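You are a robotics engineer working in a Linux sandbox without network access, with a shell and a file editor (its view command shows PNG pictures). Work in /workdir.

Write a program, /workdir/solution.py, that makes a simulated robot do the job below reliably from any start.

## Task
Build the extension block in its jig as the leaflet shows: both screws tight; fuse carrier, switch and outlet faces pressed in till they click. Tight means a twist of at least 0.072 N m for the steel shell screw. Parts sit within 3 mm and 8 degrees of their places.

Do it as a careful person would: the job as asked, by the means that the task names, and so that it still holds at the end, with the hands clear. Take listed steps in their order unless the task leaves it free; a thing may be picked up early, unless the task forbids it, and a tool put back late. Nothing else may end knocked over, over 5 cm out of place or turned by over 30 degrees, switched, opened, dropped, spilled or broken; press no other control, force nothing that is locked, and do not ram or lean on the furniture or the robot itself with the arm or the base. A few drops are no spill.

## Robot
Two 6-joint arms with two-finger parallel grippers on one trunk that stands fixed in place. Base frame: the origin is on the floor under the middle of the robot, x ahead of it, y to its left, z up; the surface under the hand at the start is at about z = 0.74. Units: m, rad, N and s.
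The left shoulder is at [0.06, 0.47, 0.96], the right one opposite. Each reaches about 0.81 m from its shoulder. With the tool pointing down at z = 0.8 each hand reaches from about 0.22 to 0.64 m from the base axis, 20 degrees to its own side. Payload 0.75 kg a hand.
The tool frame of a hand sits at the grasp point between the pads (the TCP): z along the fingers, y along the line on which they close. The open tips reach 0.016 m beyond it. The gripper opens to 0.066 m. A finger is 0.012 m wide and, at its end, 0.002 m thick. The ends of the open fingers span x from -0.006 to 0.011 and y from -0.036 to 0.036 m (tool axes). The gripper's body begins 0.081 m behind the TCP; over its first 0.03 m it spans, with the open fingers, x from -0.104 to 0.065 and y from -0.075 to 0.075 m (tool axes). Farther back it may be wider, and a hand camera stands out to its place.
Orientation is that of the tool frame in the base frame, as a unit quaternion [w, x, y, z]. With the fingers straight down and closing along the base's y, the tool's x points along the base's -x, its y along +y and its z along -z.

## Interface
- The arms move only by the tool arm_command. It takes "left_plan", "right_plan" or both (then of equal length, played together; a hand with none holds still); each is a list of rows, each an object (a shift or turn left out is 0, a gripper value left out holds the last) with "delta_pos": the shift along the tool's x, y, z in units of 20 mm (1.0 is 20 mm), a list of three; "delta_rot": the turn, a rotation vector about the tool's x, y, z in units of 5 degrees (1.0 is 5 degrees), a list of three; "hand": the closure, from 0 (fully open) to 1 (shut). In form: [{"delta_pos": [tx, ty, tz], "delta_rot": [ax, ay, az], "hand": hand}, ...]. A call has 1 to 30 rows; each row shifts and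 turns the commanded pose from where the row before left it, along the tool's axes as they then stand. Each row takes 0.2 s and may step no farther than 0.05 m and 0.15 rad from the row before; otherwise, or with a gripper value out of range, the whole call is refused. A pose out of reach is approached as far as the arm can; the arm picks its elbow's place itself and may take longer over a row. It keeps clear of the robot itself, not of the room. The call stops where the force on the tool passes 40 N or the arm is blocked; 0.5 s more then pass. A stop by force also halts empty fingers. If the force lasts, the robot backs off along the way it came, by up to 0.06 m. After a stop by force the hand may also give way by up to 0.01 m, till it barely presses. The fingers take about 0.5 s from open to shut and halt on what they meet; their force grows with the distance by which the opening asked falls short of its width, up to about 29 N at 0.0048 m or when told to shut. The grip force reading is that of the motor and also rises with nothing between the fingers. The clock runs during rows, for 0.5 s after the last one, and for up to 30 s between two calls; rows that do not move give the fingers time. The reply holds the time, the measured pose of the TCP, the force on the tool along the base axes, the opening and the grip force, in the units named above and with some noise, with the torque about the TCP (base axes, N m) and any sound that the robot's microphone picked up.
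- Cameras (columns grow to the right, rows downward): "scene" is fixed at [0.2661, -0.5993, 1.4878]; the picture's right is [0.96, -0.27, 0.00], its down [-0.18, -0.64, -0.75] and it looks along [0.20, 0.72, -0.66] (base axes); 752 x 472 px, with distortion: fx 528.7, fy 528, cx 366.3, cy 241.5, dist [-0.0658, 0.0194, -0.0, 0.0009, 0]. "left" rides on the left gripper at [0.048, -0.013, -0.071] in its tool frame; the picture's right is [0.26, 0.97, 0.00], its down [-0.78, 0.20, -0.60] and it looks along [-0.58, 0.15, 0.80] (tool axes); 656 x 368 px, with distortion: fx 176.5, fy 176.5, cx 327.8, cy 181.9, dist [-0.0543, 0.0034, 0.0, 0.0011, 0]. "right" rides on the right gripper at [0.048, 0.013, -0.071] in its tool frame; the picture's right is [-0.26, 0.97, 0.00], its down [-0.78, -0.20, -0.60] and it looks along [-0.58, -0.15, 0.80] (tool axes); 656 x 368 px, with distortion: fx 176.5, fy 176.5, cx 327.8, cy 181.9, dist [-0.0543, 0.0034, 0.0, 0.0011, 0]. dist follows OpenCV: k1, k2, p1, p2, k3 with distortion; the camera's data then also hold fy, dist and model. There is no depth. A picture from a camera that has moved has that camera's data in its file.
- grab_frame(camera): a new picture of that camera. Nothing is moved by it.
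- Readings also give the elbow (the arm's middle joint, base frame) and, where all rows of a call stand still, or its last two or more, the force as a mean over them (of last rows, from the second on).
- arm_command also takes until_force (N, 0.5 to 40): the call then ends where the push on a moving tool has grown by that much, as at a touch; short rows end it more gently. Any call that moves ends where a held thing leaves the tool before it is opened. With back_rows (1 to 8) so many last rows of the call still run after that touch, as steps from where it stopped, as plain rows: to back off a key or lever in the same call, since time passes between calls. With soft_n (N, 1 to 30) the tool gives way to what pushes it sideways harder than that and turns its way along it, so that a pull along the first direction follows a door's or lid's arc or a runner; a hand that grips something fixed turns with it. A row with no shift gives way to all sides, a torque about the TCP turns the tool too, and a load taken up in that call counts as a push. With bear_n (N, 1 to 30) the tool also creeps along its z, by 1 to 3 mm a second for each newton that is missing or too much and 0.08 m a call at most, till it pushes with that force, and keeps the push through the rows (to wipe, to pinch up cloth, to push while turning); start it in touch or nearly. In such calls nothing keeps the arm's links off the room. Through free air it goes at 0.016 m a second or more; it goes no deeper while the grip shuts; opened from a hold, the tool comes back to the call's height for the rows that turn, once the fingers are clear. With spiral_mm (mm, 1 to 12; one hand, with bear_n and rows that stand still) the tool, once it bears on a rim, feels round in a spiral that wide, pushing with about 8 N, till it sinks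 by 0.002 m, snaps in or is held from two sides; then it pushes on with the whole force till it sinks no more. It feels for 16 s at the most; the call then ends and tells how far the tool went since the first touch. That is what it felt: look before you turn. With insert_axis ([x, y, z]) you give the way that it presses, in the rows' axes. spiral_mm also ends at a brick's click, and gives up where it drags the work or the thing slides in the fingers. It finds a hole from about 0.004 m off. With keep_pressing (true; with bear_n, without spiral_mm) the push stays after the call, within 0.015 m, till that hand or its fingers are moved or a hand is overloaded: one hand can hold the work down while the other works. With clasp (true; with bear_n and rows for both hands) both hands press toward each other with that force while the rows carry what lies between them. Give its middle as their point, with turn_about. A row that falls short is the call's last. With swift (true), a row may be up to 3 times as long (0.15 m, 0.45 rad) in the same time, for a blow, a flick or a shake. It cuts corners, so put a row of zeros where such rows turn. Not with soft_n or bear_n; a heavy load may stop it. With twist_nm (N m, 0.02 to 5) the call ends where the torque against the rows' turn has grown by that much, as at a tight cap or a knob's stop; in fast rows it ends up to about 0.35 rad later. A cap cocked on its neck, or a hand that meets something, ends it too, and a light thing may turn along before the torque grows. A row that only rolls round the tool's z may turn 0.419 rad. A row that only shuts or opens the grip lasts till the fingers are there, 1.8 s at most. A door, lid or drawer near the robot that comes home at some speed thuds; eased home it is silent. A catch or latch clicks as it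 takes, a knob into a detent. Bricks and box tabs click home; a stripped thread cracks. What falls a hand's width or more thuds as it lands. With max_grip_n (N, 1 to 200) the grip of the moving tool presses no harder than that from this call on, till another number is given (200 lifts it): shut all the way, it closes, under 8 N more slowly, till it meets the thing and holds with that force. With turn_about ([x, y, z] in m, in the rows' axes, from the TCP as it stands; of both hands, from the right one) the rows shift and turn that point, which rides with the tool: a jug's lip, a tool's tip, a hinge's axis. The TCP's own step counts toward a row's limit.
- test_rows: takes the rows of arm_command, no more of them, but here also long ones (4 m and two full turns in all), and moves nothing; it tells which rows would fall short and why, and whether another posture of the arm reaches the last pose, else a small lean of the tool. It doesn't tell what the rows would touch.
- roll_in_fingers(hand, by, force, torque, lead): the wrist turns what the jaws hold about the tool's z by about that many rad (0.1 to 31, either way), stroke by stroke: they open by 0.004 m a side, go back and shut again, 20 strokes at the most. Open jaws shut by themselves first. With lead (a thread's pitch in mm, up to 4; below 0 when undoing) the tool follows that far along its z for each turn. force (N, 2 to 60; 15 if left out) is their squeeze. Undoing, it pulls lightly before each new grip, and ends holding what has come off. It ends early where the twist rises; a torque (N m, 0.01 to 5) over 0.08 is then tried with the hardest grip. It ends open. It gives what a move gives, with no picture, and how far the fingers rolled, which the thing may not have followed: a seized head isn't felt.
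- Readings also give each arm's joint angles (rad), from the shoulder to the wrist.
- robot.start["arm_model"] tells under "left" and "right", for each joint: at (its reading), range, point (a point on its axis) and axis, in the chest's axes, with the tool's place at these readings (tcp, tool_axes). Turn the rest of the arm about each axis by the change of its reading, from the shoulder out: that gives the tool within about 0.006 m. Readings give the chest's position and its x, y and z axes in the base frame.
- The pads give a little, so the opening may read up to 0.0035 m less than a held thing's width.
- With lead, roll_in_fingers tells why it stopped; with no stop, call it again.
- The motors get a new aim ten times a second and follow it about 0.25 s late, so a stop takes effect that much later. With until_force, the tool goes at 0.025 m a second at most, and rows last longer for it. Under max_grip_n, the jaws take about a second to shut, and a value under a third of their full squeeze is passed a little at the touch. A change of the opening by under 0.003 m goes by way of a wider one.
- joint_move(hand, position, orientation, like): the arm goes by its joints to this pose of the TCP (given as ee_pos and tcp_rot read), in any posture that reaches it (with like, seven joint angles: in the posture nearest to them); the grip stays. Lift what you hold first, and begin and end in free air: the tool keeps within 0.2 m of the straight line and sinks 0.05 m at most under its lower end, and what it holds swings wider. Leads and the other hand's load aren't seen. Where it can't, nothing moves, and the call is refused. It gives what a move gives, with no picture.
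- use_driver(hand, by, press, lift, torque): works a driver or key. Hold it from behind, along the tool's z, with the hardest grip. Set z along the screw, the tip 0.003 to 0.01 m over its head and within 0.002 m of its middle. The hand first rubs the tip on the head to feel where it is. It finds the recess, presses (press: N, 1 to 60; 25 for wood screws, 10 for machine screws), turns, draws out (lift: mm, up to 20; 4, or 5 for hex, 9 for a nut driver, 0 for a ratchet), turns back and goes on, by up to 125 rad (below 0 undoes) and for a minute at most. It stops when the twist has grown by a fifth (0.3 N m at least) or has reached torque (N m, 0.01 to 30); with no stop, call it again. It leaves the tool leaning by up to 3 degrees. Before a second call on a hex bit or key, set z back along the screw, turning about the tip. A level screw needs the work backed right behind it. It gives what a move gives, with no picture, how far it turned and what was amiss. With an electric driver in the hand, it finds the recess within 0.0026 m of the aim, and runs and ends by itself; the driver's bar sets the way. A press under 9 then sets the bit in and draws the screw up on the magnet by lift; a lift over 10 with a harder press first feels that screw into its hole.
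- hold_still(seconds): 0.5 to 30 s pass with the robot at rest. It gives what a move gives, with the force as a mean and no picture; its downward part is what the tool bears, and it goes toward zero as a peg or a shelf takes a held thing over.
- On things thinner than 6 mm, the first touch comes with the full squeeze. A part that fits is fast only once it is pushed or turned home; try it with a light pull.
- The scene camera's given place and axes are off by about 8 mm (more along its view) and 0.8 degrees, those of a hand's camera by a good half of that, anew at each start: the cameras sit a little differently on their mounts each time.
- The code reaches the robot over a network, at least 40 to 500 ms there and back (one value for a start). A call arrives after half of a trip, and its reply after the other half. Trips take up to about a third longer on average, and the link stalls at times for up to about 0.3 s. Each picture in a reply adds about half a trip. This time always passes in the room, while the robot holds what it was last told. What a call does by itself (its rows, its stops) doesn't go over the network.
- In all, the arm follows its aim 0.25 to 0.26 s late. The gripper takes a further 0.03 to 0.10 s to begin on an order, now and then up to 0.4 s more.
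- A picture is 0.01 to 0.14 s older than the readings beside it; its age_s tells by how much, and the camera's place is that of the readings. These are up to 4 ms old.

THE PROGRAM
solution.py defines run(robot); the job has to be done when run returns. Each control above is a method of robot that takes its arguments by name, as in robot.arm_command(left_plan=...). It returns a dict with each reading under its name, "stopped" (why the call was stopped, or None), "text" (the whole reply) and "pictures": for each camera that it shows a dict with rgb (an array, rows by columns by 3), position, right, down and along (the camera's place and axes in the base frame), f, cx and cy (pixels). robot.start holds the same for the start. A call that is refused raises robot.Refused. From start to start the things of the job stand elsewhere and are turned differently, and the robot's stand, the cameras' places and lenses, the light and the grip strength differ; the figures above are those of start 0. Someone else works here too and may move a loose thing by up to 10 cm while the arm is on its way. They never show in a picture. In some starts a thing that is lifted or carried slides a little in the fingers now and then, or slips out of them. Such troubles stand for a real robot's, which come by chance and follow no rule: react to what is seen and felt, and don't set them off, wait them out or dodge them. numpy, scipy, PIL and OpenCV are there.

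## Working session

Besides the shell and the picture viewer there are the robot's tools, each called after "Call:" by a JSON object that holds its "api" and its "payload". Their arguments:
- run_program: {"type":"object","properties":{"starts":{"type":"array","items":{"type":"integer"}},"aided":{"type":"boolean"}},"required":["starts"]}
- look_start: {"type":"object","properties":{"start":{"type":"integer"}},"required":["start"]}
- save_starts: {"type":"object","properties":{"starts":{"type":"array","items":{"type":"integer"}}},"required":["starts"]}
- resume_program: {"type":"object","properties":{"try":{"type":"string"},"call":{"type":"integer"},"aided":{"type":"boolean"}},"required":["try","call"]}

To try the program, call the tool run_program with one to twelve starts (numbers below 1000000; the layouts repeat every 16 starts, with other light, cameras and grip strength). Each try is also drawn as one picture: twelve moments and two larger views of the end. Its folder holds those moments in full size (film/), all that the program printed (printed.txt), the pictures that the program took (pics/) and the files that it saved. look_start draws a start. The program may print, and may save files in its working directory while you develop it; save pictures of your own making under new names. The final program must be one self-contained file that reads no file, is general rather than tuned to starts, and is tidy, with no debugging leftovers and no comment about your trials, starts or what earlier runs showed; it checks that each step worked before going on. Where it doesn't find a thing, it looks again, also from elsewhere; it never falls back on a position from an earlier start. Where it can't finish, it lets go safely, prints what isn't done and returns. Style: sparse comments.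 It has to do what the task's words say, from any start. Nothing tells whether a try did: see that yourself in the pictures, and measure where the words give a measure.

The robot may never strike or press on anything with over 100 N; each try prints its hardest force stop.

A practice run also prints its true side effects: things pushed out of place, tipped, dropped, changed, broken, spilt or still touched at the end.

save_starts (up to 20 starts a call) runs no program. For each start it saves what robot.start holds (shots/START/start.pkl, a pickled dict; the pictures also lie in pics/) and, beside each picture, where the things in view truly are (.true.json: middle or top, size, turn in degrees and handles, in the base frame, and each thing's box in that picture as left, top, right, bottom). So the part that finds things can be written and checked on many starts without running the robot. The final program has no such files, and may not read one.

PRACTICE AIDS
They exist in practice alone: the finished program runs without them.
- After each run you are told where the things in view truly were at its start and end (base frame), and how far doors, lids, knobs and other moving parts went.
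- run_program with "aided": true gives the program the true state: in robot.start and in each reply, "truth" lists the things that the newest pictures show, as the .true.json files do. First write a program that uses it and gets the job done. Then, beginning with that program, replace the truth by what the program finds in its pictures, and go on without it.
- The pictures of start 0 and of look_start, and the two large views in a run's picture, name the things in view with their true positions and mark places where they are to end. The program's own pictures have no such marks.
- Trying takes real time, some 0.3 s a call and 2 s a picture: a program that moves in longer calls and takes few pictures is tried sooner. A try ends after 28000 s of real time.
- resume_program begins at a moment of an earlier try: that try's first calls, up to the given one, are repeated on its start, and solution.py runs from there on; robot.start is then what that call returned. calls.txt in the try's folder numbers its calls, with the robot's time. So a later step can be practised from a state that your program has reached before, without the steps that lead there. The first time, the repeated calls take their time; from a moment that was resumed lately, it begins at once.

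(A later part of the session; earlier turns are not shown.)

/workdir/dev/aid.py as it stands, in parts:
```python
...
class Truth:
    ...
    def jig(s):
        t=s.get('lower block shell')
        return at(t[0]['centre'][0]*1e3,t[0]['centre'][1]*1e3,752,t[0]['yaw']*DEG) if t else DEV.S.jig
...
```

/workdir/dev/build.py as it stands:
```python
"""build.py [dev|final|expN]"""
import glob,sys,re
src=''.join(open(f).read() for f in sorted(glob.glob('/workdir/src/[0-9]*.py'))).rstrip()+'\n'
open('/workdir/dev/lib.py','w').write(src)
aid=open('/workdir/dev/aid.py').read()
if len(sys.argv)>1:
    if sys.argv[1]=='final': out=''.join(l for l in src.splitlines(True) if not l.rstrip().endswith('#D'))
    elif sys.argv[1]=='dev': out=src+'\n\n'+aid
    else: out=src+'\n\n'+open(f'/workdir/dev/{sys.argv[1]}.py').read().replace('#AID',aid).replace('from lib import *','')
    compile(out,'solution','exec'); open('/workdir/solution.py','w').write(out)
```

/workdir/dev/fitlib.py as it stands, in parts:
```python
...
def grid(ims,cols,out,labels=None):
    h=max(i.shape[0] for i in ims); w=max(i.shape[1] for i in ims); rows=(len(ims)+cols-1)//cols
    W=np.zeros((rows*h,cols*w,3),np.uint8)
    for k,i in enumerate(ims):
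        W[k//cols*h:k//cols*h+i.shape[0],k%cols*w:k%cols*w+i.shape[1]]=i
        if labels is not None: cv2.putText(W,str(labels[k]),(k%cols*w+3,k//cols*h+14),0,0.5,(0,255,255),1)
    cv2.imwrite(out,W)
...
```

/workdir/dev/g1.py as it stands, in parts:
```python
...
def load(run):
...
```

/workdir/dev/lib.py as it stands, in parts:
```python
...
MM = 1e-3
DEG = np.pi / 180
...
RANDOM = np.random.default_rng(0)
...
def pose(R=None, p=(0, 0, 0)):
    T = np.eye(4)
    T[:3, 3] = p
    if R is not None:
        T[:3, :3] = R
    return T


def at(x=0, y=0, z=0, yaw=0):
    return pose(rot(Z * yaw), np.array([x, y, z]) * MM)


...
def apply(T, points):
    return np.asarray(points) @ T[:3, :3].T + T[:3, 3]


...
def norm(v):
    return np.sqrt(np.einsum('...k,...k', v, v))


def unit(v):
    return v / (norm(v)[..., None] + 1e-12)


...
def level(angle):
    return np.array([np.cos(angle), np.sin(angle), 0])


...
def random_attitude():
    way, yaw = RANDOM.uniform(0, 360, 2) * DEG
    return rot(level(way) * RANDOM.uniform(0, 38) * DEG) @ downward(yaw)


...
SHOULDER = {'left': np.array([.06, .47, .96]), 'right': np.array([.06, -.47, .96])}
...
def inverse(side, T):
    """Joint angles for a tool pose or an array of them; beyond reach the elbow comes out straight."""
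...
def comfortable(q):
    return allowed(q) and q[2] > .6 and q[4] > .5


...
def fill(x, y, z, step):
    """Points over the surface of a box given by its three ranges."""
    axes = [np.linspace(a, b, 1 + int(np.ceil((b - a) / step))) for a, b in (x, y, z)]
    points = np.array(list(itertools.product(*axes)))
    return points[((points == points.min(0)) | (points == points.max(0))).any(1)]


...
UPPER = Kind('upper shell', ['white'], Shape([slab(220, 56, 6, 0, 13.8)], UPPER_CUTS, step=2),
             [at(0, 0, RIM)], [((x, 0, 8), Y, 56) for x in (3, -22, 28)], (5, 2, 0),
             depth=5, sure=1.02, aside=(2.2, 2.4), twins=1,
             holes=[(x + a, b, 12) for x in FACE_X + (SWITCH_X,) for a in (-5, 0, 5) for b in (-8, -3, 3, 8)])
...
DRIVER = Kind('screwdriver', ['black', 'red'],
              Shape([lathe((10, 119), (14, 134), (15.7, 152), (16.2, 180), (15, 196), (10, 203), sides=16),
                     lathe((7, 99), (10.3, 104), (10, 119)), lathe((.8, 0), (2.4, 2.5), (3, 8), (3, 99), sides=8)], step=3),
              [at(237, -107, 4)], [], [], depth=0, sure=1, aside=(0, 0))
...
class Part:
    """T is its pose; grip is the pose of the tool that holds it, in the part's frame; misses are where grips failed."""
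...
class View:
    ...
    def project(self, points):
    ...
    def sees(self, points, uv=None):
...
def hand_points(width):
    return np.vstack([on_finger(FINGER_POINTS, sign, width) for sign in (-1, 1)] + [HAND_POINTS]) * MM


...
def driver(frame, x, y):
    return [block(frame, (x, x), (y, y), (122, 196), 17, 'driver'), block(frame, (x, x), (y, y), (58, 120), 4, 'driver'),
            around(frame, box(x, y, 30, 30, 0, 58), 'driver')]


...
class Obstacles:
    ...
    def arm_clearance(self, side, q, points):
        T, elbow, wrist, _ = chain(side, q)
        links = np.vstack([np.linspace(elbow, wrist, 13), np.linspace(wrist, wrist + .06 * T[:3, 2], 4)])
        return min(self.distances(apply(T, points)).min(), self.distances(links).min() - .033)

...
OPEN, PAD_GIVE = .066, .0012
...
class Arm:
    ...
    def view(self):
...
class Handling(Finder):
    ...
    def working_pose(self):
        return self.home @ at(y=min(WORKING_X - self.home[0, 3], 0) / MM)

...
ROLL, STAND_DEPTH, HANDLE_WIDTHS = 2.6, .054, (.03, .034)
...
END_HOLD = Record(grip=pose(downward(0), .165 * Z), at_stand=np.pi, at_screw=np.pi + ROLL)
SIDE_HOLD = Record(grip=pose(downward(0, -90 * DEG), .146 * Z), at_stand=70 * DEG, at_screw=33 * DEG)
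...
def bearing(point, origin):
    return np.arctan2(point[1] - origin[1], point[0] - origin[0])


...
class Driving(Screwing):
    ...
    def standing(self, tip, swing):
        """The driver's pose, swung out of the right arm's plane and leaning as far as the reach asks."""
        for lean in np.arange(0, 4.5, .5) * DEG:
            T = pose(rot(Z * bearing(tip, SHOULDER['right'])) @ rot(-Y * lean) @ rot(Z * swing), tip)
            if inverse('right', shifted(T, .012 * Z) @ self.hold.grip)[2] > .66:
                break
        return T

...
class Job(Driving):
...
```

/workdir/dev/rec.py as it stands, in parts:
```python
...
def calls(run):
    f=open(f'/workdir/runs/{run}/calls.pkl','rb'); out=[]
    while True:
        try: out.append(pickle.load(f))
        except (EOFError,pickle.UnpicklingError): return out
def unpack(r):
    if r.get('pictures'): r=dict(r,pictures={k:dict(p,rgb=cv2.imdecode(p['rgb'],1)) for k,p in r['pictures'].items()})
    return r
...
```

```bash
cd /workdir; grep -v 'look\|lower\|regrip\| turn \|slide\|watch' runs/028_start23/log.txt | cut -c1-150 | head -150
```

```text
[14 1387s c1]    felt [-1.3 -2.9 -0.9 -0.1]
[14 1387s c1] straddle [ 0.6 -0.5 -0.9]
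[67 1522s c2]    felt [-3.1 -2.3 -0.3 -0.1]
[67 1522s c2]   head 4.15 True
[78 1549s c2] TIGHT true [79. -0. 24.] yaw 90 tilt 0 z [14, 34]
[79 1551s c2] CHECKPOINT rolled
[87 1568s c2] driver right 31.3 [-0.6 -0.6 -1.4 -2.4 -2.  -6.5] drv [ 239. -105.] z4 t2
[100 1605s c4]  tip 0.52 [-2.2  3.6 13.3] local [ -2.2  -6.  161.1]
[102 1610s c4]    peck [0.0, 0.0, 5.0, 0.0] -> [0.5, 0.1, 4.0, -0.1] miss [0.4, 0.1, -0.4, 0.0] 840.83 drv [82.  1.] z35 t4
[103 1613s c4]    peck [0.0, 0.0, 2.5, 0.0] -> [0.3, 1.3, 3.0, -0.0] miss [0.5, 0.7, -0.2, 0.0] 840.78 drv [82.  1.] z34 t4
[104 1615s c4]    peck [0.0, 0.0, 2.5, 0.0] -> [-1.2, -0.6, 3.5, -0.4] miss [-0.0, 0.4, 0.1, 0.0] 840.32 drv [84. -0.] z34 t4
[105 1618s c4]    peck [0.0, 0.0, 2.5, 0.0] -> [-0.6, 0.6, 3.5, -0.0] miss [-0.4, 0.7, 0.4, 0.0] 840.7 drv [83. -0.] z34 t4
[107 1623s c4]    peck [0.0, 0.0, 2.5, 0.0] -> [0.2, -0.8, 2.6, -0.1] miss [-0.3, 0.3, 0.4, 0.0] 841.49 drv [82.  1.] z33 t4
[109 1628s c4]    peck [0.0, 0.0, 2.5, 0.0] -> [0.7, -0.0, 2.8, -0.2] miss [0.1, 0.3, 0.5, 0.0] 841.24 drv [82.  1.] z34 t4
[111 1632s c4]    peck [0.0, 0.0, 2.5, 0.0] -> [-0.4, 0.0, 2.0, -0.1] miss [-0.1, 0.4, 0.3, 0.0] 841.52 drv [82. -0.] z33 t4
[113 1637s c4]    peck [0.0, 0.0, 2.5, 0.0] -> [-1.3, 0.6, 2.3, -0.0] miss [-0.8, 0.7, 0.3, 0.0] 842.5 drv [81. -0.] z33 t4
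[114 1639s c4]    peck [0.0, 0.0, 2.5, 0.0] -> [-0.8, 0.9, 4.4, 0.1] miss [-1.1, 1.1, 0.8, 0.0] 843.33 drv [81. -0.] z35 t4
[116 1644s c4]    peck [0.0, 0.0, 2.5, 0.0] -> [0.1, -0.8, 3.9, -0.1] miss [-1.1, 0.7, 1.2, 0.0] 843.63 drv [82.  1.] z35 t4
[118 1649s c4]    peck [0.0, 0.0, 2.5, 0.0] -> [-0.0, -0.5, 3.6, -0.3] miss [-1.1, 0.4, 1.6, 0.0] 841.21 drv [81.  2.] z34 t4
[120 1654s c4]    peck [0.0, 0.0, 2.5, 0.0] -> [0.2, -1.3, 3.8, -0.0] miss [-1.0, -0.2, 2.0, 0.0] 842.7 drv [82.  2.] z35 t4
[122 1658s c4]    peck [0.0, 0.0, 2.5, 0.0] -> [1.2, 0.6, 2.2, -0.1] miss [-0.4, 0.1, 1.9, 0.0] 841.66 drv [82.  1.] z33 t5
[123 1660s c4] set [-0.3, 0.9, 0.1, -0.1] drv [81. -0.] z31 t4
[124 1661s c4]   twist 9 0.1 lag 0 [-0.7 -0.4  0.4] 31.0 0.0 drv [82. -1.] z31 t4
[125 1662s c4]   twist 17 0.12 lag 2 [-2.2 -0.3  0.2] 30.8 0.0 drv [82. -1.] z31 t4
[126 1664s c4]   twist 26 0.09 lag 1 [-1.8 -0.4  0.2] 30.8 0.0 drv [81. -2.] z31 t4
[127 1665s c4]   twist 34 0.08 lag 2 [-1.7 -0.3  0.2] 30.8 0.0 drv [81. -2.] z31 t4
[128 1666s c4]   twist 43 0.08 lag 1 [-1.5 -0.5  0.1] 30.8 0.0 drv [80. -3.] z31 t4
[129 1668s c4]   twist 52 0.07 lag 1 [-1.3 -0.6  0.2] 30.8 0.0 drv [80. -3.] z31 t3
[130 1669s c4]   twist 60 0.1 lag 2 [-1.4 -0.5  0.1] 30.8 0.0 drv [79. -4.] z31 t3
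[131 1670s c4]   twist 69 0.12 lag 5 [-1.6 -0.5  0.2] 30.8 0.0 drv [78. -5.] z31 t3
[132 1671s c4]   twist 77 0.11 lag 1 [-1.8 -0.1  0.1] 30.8 0.0 drv [78. -5.] z31 t3
[133 1673s c4]   twist 86 0.11 lag 4 [-2.   0.1 -0.6] 30.8 0.0 drv [77. -5.] z30 t2
[134 1674s c4]   twist 95 0.24 lag 7 [-2.3  1.2 -0.7] 30.7 -3.0 drv [75. -7.] z30 t2
[135 1675s c4]   twist 103 0.3 lag 12 [-2.8  0.6 -0.8] 30.2 -9.0 drv [75. -7.] z31 t1
[136 1677s c4]   twist 112 0.32 lag 12 [-3.3  0.4 -0.7] 29.3 -14.0 drv [74. -7.] z31 t1
[137 1678s c4]   twist 120 0.32 lag 8 [-3.5  0.2 -0.9] 29.3 -22.0 drv [73. -7.] z31 t1
[138 1679s c4]   twist 129 0.4 lag 11 [-3.6  0.1 -0.9] 29.1 -30.0 drv [73. -7.] z31 t1
[139 1681s c4] DRIVEN True
[147 1701s c4]    peck [0.0, 0.0, 6.0, 0.0] -> [0.6, -0.7, 5.3, -0.2] miss [0.5, -0.5, -0.3, 0.0] 720.38 drv [ 234. -104.] z64 t3
[148 1704s c4]    peck [0.0, 0.0, 4.0, 0.0] -> [-0.8, 0.9, 4.2, -0.3] miss [-0.1, 0.1, -0.2, 0.0] 719.81 drv [ 233. -103.] z62 t3
[149 1707s c4]    peck [0.0, 0.0, -6.0, 0.0] -> [-4.6, -1.0, -0.6, -0.3] miss [-0.1, 0.1, -0.2, 0.0] 719.76 drv [ 232. -104.] z57 t2
[150 1710s c4]    peck [-1.3, 1.1, 6.0, 0.0] -> [-0.5, 0.5, 5.0, -0.1] miss [0.5, -0.4, -0.6, 0.0] 721.63 drv [ 234. -105.] z63 t2
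[151 1712s c4]    peck [-1.3, 1.1, 4.0, 0.0] -> [-1.1, 2.3, 3.2, -0.2] miss [0.6, 0.5, -0.9, 0.0] 721.2 drv [ 235. -104.] z61 t2
[152 1715s c4]    peck [-1.3, 1.1, -6.0, 0.0] -> [-7.0, -0.1, -0.9, -0.2] miss [0.6, 0.5, -0.9, 0.0] 720.03 drv [ 232. -103.] z57 t2
[153 1718s c4]    peck [0.2, -2.4, 6.0, 0.0] -> [-0.6, -5.2, 6.5, 0.1] miss [-0.0, -1.6, -0.7, 0.0] 725.0 drv [ 232. -109.] z64 t2
[154 1721s c4]    peck [0.2, -2.4, 4.0, 0.0] -> [-0.2, -3.0, 3.7, -0.1] miss [-0.3, -2.1, -0.8, 0.0] 722.39 drv [ 233. -108.] z62 t2
[155 1724s c4]    peck [0.2, -2.4, -6.0, 0.0] -> [-4.7, -1.6, -0.9, -0.3] miss [-0.3, -2.1, -0.8, 0.0] 723.76 drv [ 234. -106.] z57 t1
[156 1726s c4]    peck [1.8, 2.3, 6.0, 0.0] -> [2.1, 1.6, 4.5, -0.1] miss [-0.1, -2.6, -1.4, 0.0] 723.8 drv [ 239. -108.] z63 t0
[157 1729s c4]    peck [1.8, 2.3, 4.0, 0.0] -> [2.5, 2.4, 3.2, -0.2] miss [0.4, -2.5, -1.8, 0.0] 722.79 drv [ 240. -108.] z61 t0
[158 1732s c4]    peck [1.8, 2.3, -6.0, 0.0] -> [-3.5, 2.4, -1.4, -0.0] miss [0.4, -2.5, -1.8, 0.0] 723.32 drv [ 238. -106.] z56 t-1
[159 1735s c4]    peck [-3.3, -0.6, 6.0, 0.0] -> [-2.6, -0.9, 5.5, 0.1] miss [1.0, -2.8, -1.9, 0.0] 723.28 drv [ 235. -107.] z63 t-1
[160 1738s c4]    peck [-3.3, -0.6, 4.0, 0.0] -> [-3.8, 1.4, 4.4, -0.1] miss [0.7, -1.3, -1.8, 0.0] 723.07 drv [ 236. -105.] z62 t-1
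[161 1740s c4]    peck [-3.3, -0.6, -6.0, 0.0] -> [-9.2, -2.3, -1.7, -0.3] miss [0.7, -1.3, -1.8, 0.0] 721.37 drv [ 233. -105.] z56 t-1
[162 1743s c4]    peck [3.2, -2.0, 6.0, 0.0] -> [2.4, -3.8, 4.6, -0.1] miss [0.1, -2.6, -2.4, 0.0] 722.44 drv [ 239. -114.] z62 t-1
[163 1746s c4]    peck [3.2, -2.0, 4.0, 0.0] -> [3.2, -1.3, 3.5, -0.2] miss [0.1, -2.0, -2.6, 0.0] 723.04 drv [ 241. -113.] z61 t-1
[164 1748s c4]    peck [3.2, -2.0, -6.0, 0.0] -> [-1.8, -1.8, -2.4, -0.3] miss [0.1, -2.0, -2.6, 0.0] 722.2 drv [ 239. -111.] z55 t-2
[165 1751s c4]    peck [-1.1, 4.0, 6.0, 0.0] -> [0.2, 3.6, 4.9, -0.3] miss [1.0, -2.3, -3.0, 0.0] 722.3 drv [ 242. -109.] z62 t-3
[166 1754s c4]    peck [-1.1, 4.0, 4.0, 0.0] -> [-1.9, 4.5, 3.5, -0.2] miss [0.4, -2.0, -3.2, 0.0] 722.27 drv [ 242. -107.] z61 t-3
[167 1757s c4]    peck [-1.1, 4.0, -6.0, 0.0] -> [-4.4, 3.8, -3.1, -0.0] miss [0.4, -2.0, -3.2, 0.0] 722.29 drv [ 241. -107.] z54 t-3
[168 1760s c4]    peck [-2.1, -4.0, 6.0, 0.0] -> [-2.1, -4.2, 4.7, -0.3] miss [0.4, -2.1, -3.7, 0.0] 722.04 drv [ 238. -112.] z62 t-2
[169 1762s c5]    peck [-2.1, -4.0, 4.0, 0.0] -> [-2.4, -2.7, 3.7, -0.2] miss [0.2, -1.1, -3.8, 0.0] 722.6 drv [ 238. -111.] z61 t-2
[170 1765s c5]    peck [-2.1, -4.0, -6.0, 0.0] -> [-2.1, -4.4, -6.2, -0.3] miss [0.2, -1.1, -3.8, 0.0] 721.57 drv [ 238. -113.] z51 t-2
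[179 1777s c5]    felt [-2.7 -2.  -2.5 -2.2 -1.3 -0.5 -0.4]
[179 1777s c5] returned drv [ 241. -117.] z-5 t-3
[182 1783s c5] returned drv [ 207. -144.] z-39 t-61
[182 1783s c5] CHECKPOINT tight
[191 1803s c5] driver right 0.1 [ 0.   0.3 -1.7 -7.8  0.8 -5.3] drv [ 207. -144.] z-39 t-61
[193 1808s c5] TROUBLE Traceback (most recent call last):
  File "solution.py", line 2686, in tighten
    self.take_driver(END_HOLD if seat[0, 3] > 0 else SIDE_HOLD)
    ~~~~~~~~~~~~~~~~^^^^^^^^^^^^^^^^^^^^^^^^^^^^^^^^^^^^^^^^^^^
  File "solution.py", line 2533, in take_driver
    self.close_in(self.right, T @ at(z=-70), T)
    ~~~~~~~~~~~~~^^^^^^^^^^^^^^^^^^^^^^^^^^^^^^
  File "solution.py", line 2527, in close_in
    raise Trouble('the fingers did not get around the screwdriver')
<run_path>.Trouble: the fingers did not get around the screwdriver

[201 1820s c5] driver right 0.0 [-0.2  0.5  0.4  0.8 -8.3 -4.7] drv [ 207. -144.] z-39 t-61
[203 1826s c5] TROUBLE Traceback (most recent call last):
  File "solution.py", line 2686, in tighten
    self.take_driver(END_HOLD if seat[0, 3] > 0 else SIDE_HOLD)
    ~~~~~~~~~~~~~~~~^^^^^^^^^^^^^^^^^^^^^^^^^^^^^^^^^^^^^^^^^^^
  File "solution.py", line 2533, in take_driver
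    self.close_in(self.right, T @ at(z=-70), T)
    ~~~~~~~~~~~~~^^^^^^^^^^^^^^^^^^^^^^^^^^^^^^
  File "solution.py", line 2527, in close_in
    raise Trouble('the fingers did not get around the screwdriver')
<run_path>.Trouble: the fingers did not get around the screwdriver

[211 1838s c5] driver right 0.5 [ 0.9  0.6 -0.2 -4.3  1.6 -3. ] drv [ 207. -144.] z-39 t-61
[213 1843s c5] TROUBLE Traceback (most recent call last):
  File "solution.py", line 2686, in tighten
    self.take_driver(END_HOLD if seat[0, 3] > 0 else SIDE_HOLD)
    ~~~~~~~~~~~~~~~~^^^^^^^^^^^^^^^^^^^^^^^^^^^^^^^^^^^^^^^^^^^
  File "solution.py", line 2533, in take_driver
    self.close_in(self.right, T @ at(z=-70), T)
    ~~~~~~~~~~~~~^^^^^^^^^^^^^^^^^^^^^^^^^^^^^^
  File "solution.py", line 2527, in close_in
    raise Trouble('the fingers did not get around the screwdriver')
<run_path>.Trouble: the fingers did not get around the screwdriver

[221 1855s c5] driver right 0.0 [ 0.7 -0.1 -0.3  4.7 -4.2 -7. ] drv [ 207. -144.] z-39 t-61
[223 1860s c5] TROUBLE Traceback (most recent call last):
  File "solution.py", line 2686, in tighten
    self.take_driver(END_HOLD if seat[0, 3] > 0 else SIDE_HOLD)
    ~~~~~~~~~~~~~~~~^^^^^^^^^^^^^^^^^^^^^^^^^^^^^^^^^^^^^^^^^^^
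  File "solution.py", line 2533, in take_driver
    self.close_in(self.right, T @ at(z=-70), T)
    ~~~~~~~~~~~~~^^^^^^^^^^^^^^^^^^^^^^^^^^^^^^
  File "solution.py", line 2527, in close_in
    raise Trouble('the fingers did not get around the screwdriver')
<run_path>.Trouble: the fingers did not get around the screwdriver

[231 1872s c5] driver right 0.1 [-0.1 -0.4  0.9  1.5 -5.2 -6.4] drv [ 207. -144.] z-39 t-61
[233 1878s c5] TROUBLE Traceback (most recent call last):
  File "solution.py", line 2686, in tighten
    self.take_driver(END_HOLD if seat[0, 3] > 0 else SIDE_HOLD)
    ~~~~~~~~~~~~~~~~^^^^^^^^^^^^^^^^^^^^^^^^^^^^^^^^^^^^^^^^^^^
  File "solution.py", line 2533, in take_driver
    self.close_in(self.right, T @ at(z=-70), T)
    ~~~~~~~~~~~~~^^^^^^^^^^^^^^^^^^^^^^^^^^^^^^
  File "solution.py", line 2527, in close_in
    raise Trouble('the fingers did not get around the screwdriver')
<run_path>.Trouble: the fingers did not get around the screwdriver

[233 1878s c5] DRIVEN False
[233 1878s c5] LEFT False
[233 1878s c5] plan outlet face 0.0
[233 1878s c5] pick outlet face left cost 0.0 0.0 tilt 0.0 q [-0.911  0.498  1.901  0.     0.743  0.657]
[238 1889s c5]   refit outlet face 1.38 0.63 0.9 [-3.1 -0.8 -0.  -0.8 -0.3  1.4] err [ 3.  0. -0.] tilt 0/0 yaw 90/91.0
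[242 1895s c5]   at [ 0.3 -0.5  0.6 -3.8  3.6  3.5]
[243 1897s c5]   width 38.0 [-0.1 -0.7  0.3 -3.9  6.5  6.3]
[249 1913s c5] CHECKPOINT carried
[250 1916s c5]    peck [2.0, 3.0, 11.0, 0.0] -> [1.9, 2.3, 8.2, -0.5] miss [-0.1, -0.5, -1.4, -0.4] -845.13 true z 8 c [2, 1, 8] t 0
[251 1919s c5]    peck [2.0, 3.0, 9.0, 0.0] -> [1.0, 2.9, 7.3, 0.2] miss [-0.9, -0.6, -2.3, -0.2] -844.94 true z 7 c [1, 2, 7] t 0
[252 1921s c5]    peck [2.0, 3.0, 2.0, 0.0] -> [0.3, 2.2, 0.3, 0.1] miss [-2.1, -1.2, -2.3, -0.2] -844.92 true z 0 c [0, 1, 0] t 1
[253 1924s c5]    peck [2.0, 3.0, 2.0, 0.0] -> [2.8, 3.6, 2.3, -0.1] miss [-1.5, -0.8, -2.3, -0.2] -845.62 true z 2 c [3, 2, 2] t 0
[256 1928s c5]    felt [-2.1 -0.1  0. ]
[256 1928s c5]    landed [3.2, 3.9, 0.2, -0.1] true z 0 c [3, 3, 0] t 0
[257 1928s c6]   held outlet face 1.41 [ 1.1 -0.4  0.   0.  -0.2  0. ] err [ 0. -2. -0.] tilt 0/0 yaw -90/-90.0
[257 1928s c6]   seats [ 0. -0.] at [4.8, 4.1, 0.1, -0.1] true z 0 c [3, 3, 0] t 0
[258 1931s c6]    peck [0.4, 0.3, -4.0, 0.0] -> [1.7, 1.8, -0.8, -0.3] miss [-0.6, 0.2, -2.3, -0.4] -846.62 true z -1 c [0, 0, -1] t 0
[259 1934s c6]    peck [0.4, 0.3, -4.0, -0.0] -> [1.1, 1.0, -1.0, 0.3] miss [-0.1, 0.7, -2.3, -0.2] -846.47 true z -1 c [-1, 0, -1] t 0
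[260 1937s c6]    peck [0.3, 0.3, -4.0, -0.1] -> [0.8, 1.4, -0.6, -0.1] miss [0.3, 1.5, -2.3, -0.2] -846.27 true z -1 c [0, 1, -1] t 0
[261 1940s c6]    peck [0.3, 0.2, -4.0, 0.0] -> [-0.3, -0.6, -3.5, 0.0] miss [-0.1, 0.9, -2.3, -0.2] -846.81 true z -4 c [-1, -1, -4] t 0
[261 1940s c6] IN outlet face [-0.3, -0.6, -3.5, 0.0] true z -4 c [-1, -1, -4] t 0
[262 1942s c6]    >> arm_command  heard: snap
[262 1942s c6]    press 3 [-0.2, -0.3, -5.8, 0.0] true z -6 c [-1, 0, -6] t 0 True
[264 1945s c6] SEATED outlet face true [-72.   0.  30.] yaw -1 tilt 0 z [24, 36] True
```

```bash
cd /workdir; cat dev/z4.py; ls runs/028_start23/dbg | head -30; ls runs/028_start23/pics | head -30; ls runs/027_start23/dbg
```

```text
from show import *
run=sys.argv[1]; L=calls(run); ims=[];lab=[]
for c,(n,kw,r) in enumerate(L):
    if n=='grab_frame' and kw['camera']=='right':
        ims.append(cv2.resize(unpack(r)['pictures']['right']['rgb'][50:330,230:400,::-1],None,fx=1.5,fy=1.5)); lab.append(c)
grid(ims[-12:],6,labels=lab)
print([(c,t['foot_top_z'][0],t['tilt']) for c,(n,kw,r) in enumerate(L) for t in r.get('truth') or [] if 'driver' in t['name'] and t['centre'][1]>-.2 and t['foot_top_z'][0]<.788])
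print([t for t in L[-1][2]['truth'] if 'screw' in t['name']])
0006_look.pkl
0083_look.pkl
0092_look.pkl
0096_bit.pkl
0096_look.pkl
0098_bit.pkl
0098_look.pkl
0100_bit.pkl
0100_look.pkl
0145_look.pkl
0187_look.pkl
0197_look.pkl
0207_look.pkl
0217_look.pkl
0227_look.pkl
0238_look.pkl
0238_refit.pkl
0249_look.pkl
0257_held.pkl
0257_look.pkl
0268_look.pkl
0268_refit.pkl
0282_find.pkl
0282_look.pkl
0284_find.pkl
0284_look.pkl
0286_find.pkl
0286_look.pkl
0288_find.pkl
0288_look.pkl
1000_left.json
1000_left.png
1010_left.json
1010_left.png
1018_left.json
1018_left.png
1026_left.json
1026_left.png
1034_left.json
1034_left.png
1036_left.json
1036_left.png
1038_left.json
1038_left.png
1040_left.json
1040_left.png
1042_left.json
1042_left.png
1044_left.json
1044_left.png
1048_left.json
1048_left.png
1060_left.json
1060_left.png
1076_left.json
1076_left.png
1087_left.json
1087_left.png
1097_left.json
1097_left.png
0006_look.pkl
0015_look.pkl
0019_bit.pkl
0019_look.pkl
0021_bit.pkl
0021_look.pkl
0023_bit.pkl
0023_look.pkl
0073_look.pkl
0093_look.pkl
0102_look.pkl
0106_bit.pkl
0106_look.pkl
0109_bit.pkl
0109_look.pkl
0111_bit.pkl
0111_look.pkl
0120_look.pkl
0148_look.pkl
```

```bash
cd /workdir/dev; cat show.py | head -50; cat > z5.py <<'EOF'
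from show import *
ims=[];lab=[]
for run,cs in (('028_start23',[145]),('027_start23',[73,148])):
    L=calls(run)
    for c in cs:
        v,_=load(run,c,'look',L) if False else (None,None)
        d,items=pickle.load(open(f'/workdir/runs/{run}/dbg/{c:04d}_look.pkl','rb'))
        p=unpack(L[c][2])['pictures']['right']; v=View(p,d['T'])
        u=v.project(apply(d['jig'],np.array([[.237,-.107,.058]])))[0].round().astype(int); print(u)
        im=cv2.copyMakeBorder(p['rgb'][...,::-1],60,60,60,60,0)[u[1]+20:u[1]+100,u[0]+20:u[0]+100]
        ims.append(cv2.resize(im,None,fx=5,fy=5,interpolation=cv2.INTER_CUBIC)); lab.append(c)
grid(ims,3,labels=lab)
EOF
python3 z5.py
```

```text
from dbg import *
from rec import *
NAMES={'grey cord sleeve':SLEEVE,'upper block shell':UPPER,'brass contact strip':STRIP,'blue fuse carrier':FUSE,'black mains switch':SWITCH,'steel shell screw':SCREW,'pink outlet face':FACE}
LOGS={}
def getview(run,call):
    if run not in LOGS: LOGS[run]=calls(run)
    fs=sorted(glob.glob(f'/workdir/runs/{run}/dbg/{call:04d}_*.pkl')); d,items=pickle.load(open(fs[0],'rb'))
    for f in fs[1:]: items+=pickle.load(open(f,'rb'))[1]
    v=View.__new__(View); v.__dict__.update(d); r=unpack(LOGS[run][call][2]); v.rgb=r['pictures'][d['side']]['rgb']; v.range=(cv2.imdecode(d["mask"],0)==0)*np.int16(9999); v.truth=r.get('truth'); v.tag=fs[0].split('_')[-1][:-4]
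    return v,[({'lower':LOWER,'closed':CLOSED,'mat':MAT_SHAPE,'head':HEAD,'bit':BIT,'shaft':SHAFT}.get(n) or NAMES[n].shape,T) for n,T in items if n]
if __name__=='__main__':
    ims=[];lab=[]; plain='-p' in sys.argv; full='-f' in sys.argv; args=[a for a in sys.argv[1:] if a[0]!='-']
    for a in args:
        if '_' in a: run=a; continue
        v,items=getview(run,int(a)); ims.append(draw(v,[] if plain else items,size=740 if full else 490,crop=[0,0,656,368] if full else [230,20,430,230] if v.side=='left' else [226,20,426,230],flip=False)); lab.append(f'{a} {v.tag}')
    grid(ims,2 if full else 3,labels=lab)
[320 104]
[322 105]
[364 306]
```

View /workdir/v/a.png

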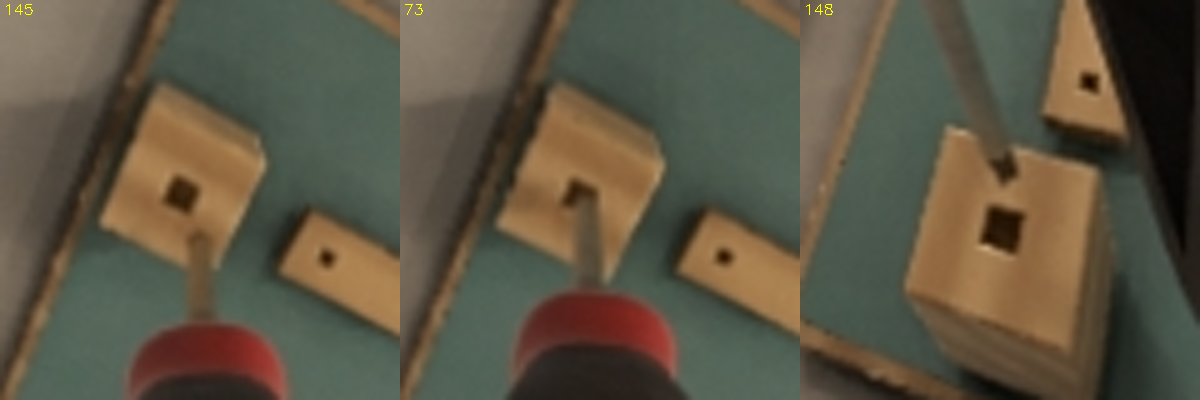

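```bash
cd /workdir/dev; python3 build.py; cat > z6.py <<'EOF'
from lib import *
import lib,pickle,time
lib.note=lambda *a:0
np.set_printoptions(precision=2,suppress=True)
R=Record(start=pickle.load(open('/workdir/shots/7/start.pkl','rb')))
for y in (45,-5,-55,-80):
  for hold in END_HOLD,SIDE_HOLD:
    S=Job(R); S.home=at(550,y,752,-90*DEG); S.jig=S.working_pose(); S.parts=[Part(UPPER,S.jig@UPPER.seats[0])]
    mouth=apply(S.jig@DRIVER.seats[0],STAND_DEPTH*Z); S.hold=hold
    if hold is END_HOLD:
        for sw in (90,180,270):
            T=S.standing(mouth,sw*DEG); q=inverse('right',T@at(z=12)@hold.grip); print('   swing',sw,q,round(Obstacles([b for b in S.obstacles().blocks if norm(b.T[:2,3]-mouth[:2])>.01]).arm_clearance('right',inverse('right',T@at(z=-54)@hold.grip),hand_points(OPEN)),3))
    T=S.standing(mouth,hold.at_stand); S.right.read_pose=T@at(z=10)@hold.grip; S.driver.grip=hold.grip; S.right.part=S.driver
    arm,obstacles=S.left,S.obstacles(); view=arm.view(); out=[]
    for side in bearing(SHOULDER['left'],mouth)+np.array([45,25,0,-25,-45])*DEG:
        points = mouth + fill((-12, 12), (-12, 12), (-4, 36), 50) * MM; got=None
        for distance in np.linspace(.09, .27, 4000):
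            Rr = random_attitude()
            eye = mouth + distance * unit(level(side + RANDOM.normal() * .08) + Z * RANDOM.uniform(.55, .85))
            U = pose(Rr, eye - Rr @ arm.mount[:3, 3])
            q, view.T = inverse(arm.side, U), U @ arm.mount
            if (unit(mouth - eye) @ view.T[:3, 2] > .65 and comfortable(q) and view.sees(points).all() and obstacles.arm_clearance(arm.side, q, hand_points(OPEN)) > .02):
                got=round(distance*1e3); break
        out.append(got)
    print(y,hold is END_HOLD,out)
EOF
time python3 z6.py; grep -n "def random_attitude" -A6 ../src/*; grep -n "class Dark" -A14 ../src/20_vision.py; grep -n "^def fit" -A32 ../src/20_vision.py; sed -n 40,108p ../src/10_shapes.py
```

```text
   swing 90 [0.84 0.07 1.73 0.   1.34 1.57] 0.113
   swing 180 [0.84 0.07 1.73 0.   1.34 0.  ] 0.111
   swing 270 [ 0.84  0.07  1.73  0.    1.34 -1.57] 0.117
45 True [162, 120, 138, 137, 134]
45 False [129, 121, 112, 126, 146]
   swing 90 [ 0.74 -0.04  1.87  0.    1.32  1.57] 0.111
   swing 180 [ 0.74 -0.04  1.87  0.    1.32  0.  ] 0.112
   swing 270 [ 0.74 -0.04  1.87  0.    1.32 -1.57] 0.114
-5 True [233, 128, 149, 156, 131]
-5 False [209, 117, 140, 131, 137]
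   swing 90 [ 0.62 -0.14  1.98  0.    1.31  1.57] 0.109
   swing 180 [ 0.62 -0.14  1.98  0.    1.31  0.  ] 0.115
   swing 270 [ 0.62 -0.14  1.98  0.    1.31 -1.57] 0.112
-55 True [None, 232, 172, 190, 197]
-55 False [None, 182, 198, 191, 213]
   swing 90 [ 0.55 -0.19  2.03  0.    1.3   1.57] 0.108
   swing 180 [ 0.55 -0.19  2.03  0.    1.3   0.  ] 0.116
   swing 270 [ 0.55 -0.19  2.03  0.    1.3  -1.57] 0.111
-80 True [None, 211, 210, 208, None]
-80 False [None, 193, 206, 208, 242]
../src/00_geometry.py:91:def random_attitude():
../src/00_geometry.py-92-    way, yaw = RANDOM.uniform(0, 360, 2) * DEG
../src/00_geometry.py-93-    return rot(level(way) * RANDOM.uniform(0, 38) * DEG) @ downward(yaw)
../src/00_geometry.py-94-
../src/00_geometry.py-95-
../src/00_geometry.py-96-# ---------------------------------------------------------------- arm kinematics
../src/00_geometry.py-97-
178:class Dark(Shape):
179-    """A shape that is darker than what lies behind it; only its outline counts."""
180-
181-    def __init__(self, solid):
182-        super().__init__([solid], step=1, channel='log', polar=True)
183-
184-    def edges(self, T, view):
185-        edges = super().edges(T, view)
186-        edges.shade[:] = 1
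187-        return Record(**{name: values[edges.outer] for name, values in vars(edges).items()})
188-
189-
190-class FingerOutline:
191-    channel, polar = 'log', True
192-
116:def fit(shapes, T, views, spread, spans=(5, 3, 2, 1.5), axes=np.eye(3), pivot=(0, 0, 0)):
117-    """Moves shapes that share a pose onto the pictures' edges; they turn about the pivot, a point of theirs."""
118-    start, result = T @ pose(p=pivot), Record(T=T, score=0, info=np.zeros((6, 6)), count=0)
119-    for k, span in enumerate(spans):
120-        if k % 3 == 0:
121-            seen = [(view, shape, edges) for view in views for shape in shapes for edges in [shape.edges(T, view)]
122-                    if len(edges.points) > 5]
123-        if seen:
124-            centre = T @ pose(p=pivot)
125-            terms = [edge_terms(view, shape, T, edges, span, centre[:3, 3]) for view, shape, edges in seen]
126-            step, result = pull_to_edges(terms, span, certainty(spread, axes), gap(start, centre))
127-            result.T = T = nudged(T, step, centre[:3, 3])
128-    return result
129-
130-
131-def lattice(reach, step):
132-    return np.array(list(itertools.product(*[np.arange(-(r // step), r // step + 1) * step for r in reach]))) * MM
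133-
134-
135-def edge_match(shape, T, views, shifts, blur=1., most=120):
136-    """How well the shape's edges lie on the pictures' edges, for each of the shifts."""
137-    total, weight = np.zeros(len(shifts)), 1e-9
138-    for view in views:
139-        edges = shape.edges(T, view)
140-        if len(edges.points) < 6:
141-            continue
142-        few = slice(None, None, 1 + len(edges.points) // most)
143-        points = apply(T, edges.points[few])
144-        uv = view.project(points)
145-        along = view.project(points + edges.spans[few] @ T[:3, :3].T) - uv
146-        length = norm(along) * few.step
147-        normal = unit(along[:, ::-1] * [1, -1])
148-        aside = view.project(points + .1 * MM * unit(edges.side[few]) @ T[:3, :3].T) - uv
        self.solids, self.cuts, self.channel, self.polar = solids, len(cuts), channel, polar
        self.corners = np.vstack(solids) * MM
        planes, self.first, lines = [], [], []
        for k, points in enumerate([solids[0], *cuts, *solids[1:]]):
            hull = ConvexHull(points * MM)
            eq = hull.equations
            self.first.append(len(planes))
            planes += list(eq[np.unique(np.round(eq, 6) + 0., axis=0, return_index=True)[1]])
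            for i, neighbours in enumerate(hull.neighbors):
                for corner, j in enumerate(neighbours):
                    if j > i and eq[i, :3] @ eq[j, :3] < .9999:
                        lines.append((*hull.points[np.delete(hull.simplices[i], corner)], k))
        lines += [(a * MM, b * MM, -1) for a, b in marks]
        self.planes = np.array(planes)
        self.owner = np.repeat(np.arange(len(self.first)), np.diff(self.first + [len(planes)]))
        samples = []
        for a, b, k in lines:
            n = int(np.clip(norm(b - a) / (step * MM), 1, 100))
            samples += [np.r_[a + (b - a) * (i + .5) / n, (b - a) / n, k] for i in range(n)]
        samples = np.array(samples)
        self.points, self.spans, self.is_mark = samples[:, :3], samples[:, 3:6], samples[:, 6] < 0

    def holds(self, points):
        within = np.maximum.reduceat(points @ self.planes[:, :3].T + self.planes[:, 3], self.first, axis=1) < 0
        return within[:, 0] & ~within[:, 1:self.cuts + 1].any(1) | within[:, self.cuts + 1:].any(1)

    def cast(self, origin, rays):
        """Distance (9 where nothing is hit), surface normal and solid along each ray."""
        slope = (rays @ self.planes[:, :3].T).astype(np.float32)
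        slope[slope == 0] = 1e-12
        t = -(self.planes[:, :3] @ origin + self.planes[:, 3]).astype(np.float32) / slope
        enter = np.maximum.reduceat(np.where(slope < 0, t, -9), self.first, axis=1)
        leave = np.minimum.reduceat(np.where(slope > 0, t, 9), self.first, axis=1)
        n, row = self.cuts + 1, np.arange(len(rays))
        through = np.zeros(len(rays), int)
        for _ in range(min(self.cuts, 3)):
            exits = np.where((enter[:, 1:n] < enter[:, :1] + 2e-6) & (leave[:, 1:n] > enter[:, :1]), leave[:, 1:n], -9)
            cut = exits.argmax(1)
            inside = exits[row, cut] > 0
            enter[inside, 0], through[inside] = exits[row, cut][inside], cut[inside] + 1
        enter[(enter > leave - 2e-6) | (enter < 0)] = 9
        enter[:, 1:n] = 9
        solid = enter.argmin(1)
        depth = enter[row, solid]
        solid = np.where(solid == 0, through, solid)
        face = np.where(self.owner == solid[:, None], np.abs(t - depth[:, None]), 99).argmin(1)
        normal = self.planes[face, :3] * np.where((solid > 0) & (solid < n), -1, 1)[:, None]
        return depth, normal, np.where(depth < 9, solid, -1)

    def edges(self, T, view):
        """The edge samples that the view shows; each one's side vector points to the farther surface."""
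        i = np.flatnonzero(view.sees(apply(T, self.points)))
        origin = apply(inv(T), view.T[:3, 3])
        distance = norm(self.points[i] - origin)
        ray = unit(self.points[i] - origin)
        side = np.cross(ray, unit(self.spans[i]))
        across, side = norm(side), unit(side)
        a, b = (self.cast(origin, ray + s * side * 4e-5 / distance[:, None]) for s in (1, -1))
        swap = a[0] < b[0]
        jump = np.abs(a[0] - b[0]) > 8e-4
        keep = ((np.abs(np.minimum(a[0], b[0]) - distance) < 6e-4) & (across > .15)
                & (jump | ((a[1] * b[1]).sum(1) < .8) | self.is_mark[i]))
        outer = np.maximum(a[0], b[0]) > 8
        far_up = (np.where(swap, b[1][:, 2], a[1][:, 2]) > .9) & ~outer
        near_up = np.where(swap, a[1][:, 2], b[1][:, 2]) > .9
        shade = np.where(near_up & (~far_up | jump), -1, np.where(far_up & ~near_up & ~jump, 1, 0))
        return Record(points=self.points[i][keep], spans=self.spans[i][keep], outer=outer[keep], shade=shade[keep],
                      side=(side * np.where(swap, -1, 1)[:, None])[keep], mark=self.is_mark[i][keep])

real	0m8.882s
user	0m9.818s
sys	0m0.056s
```

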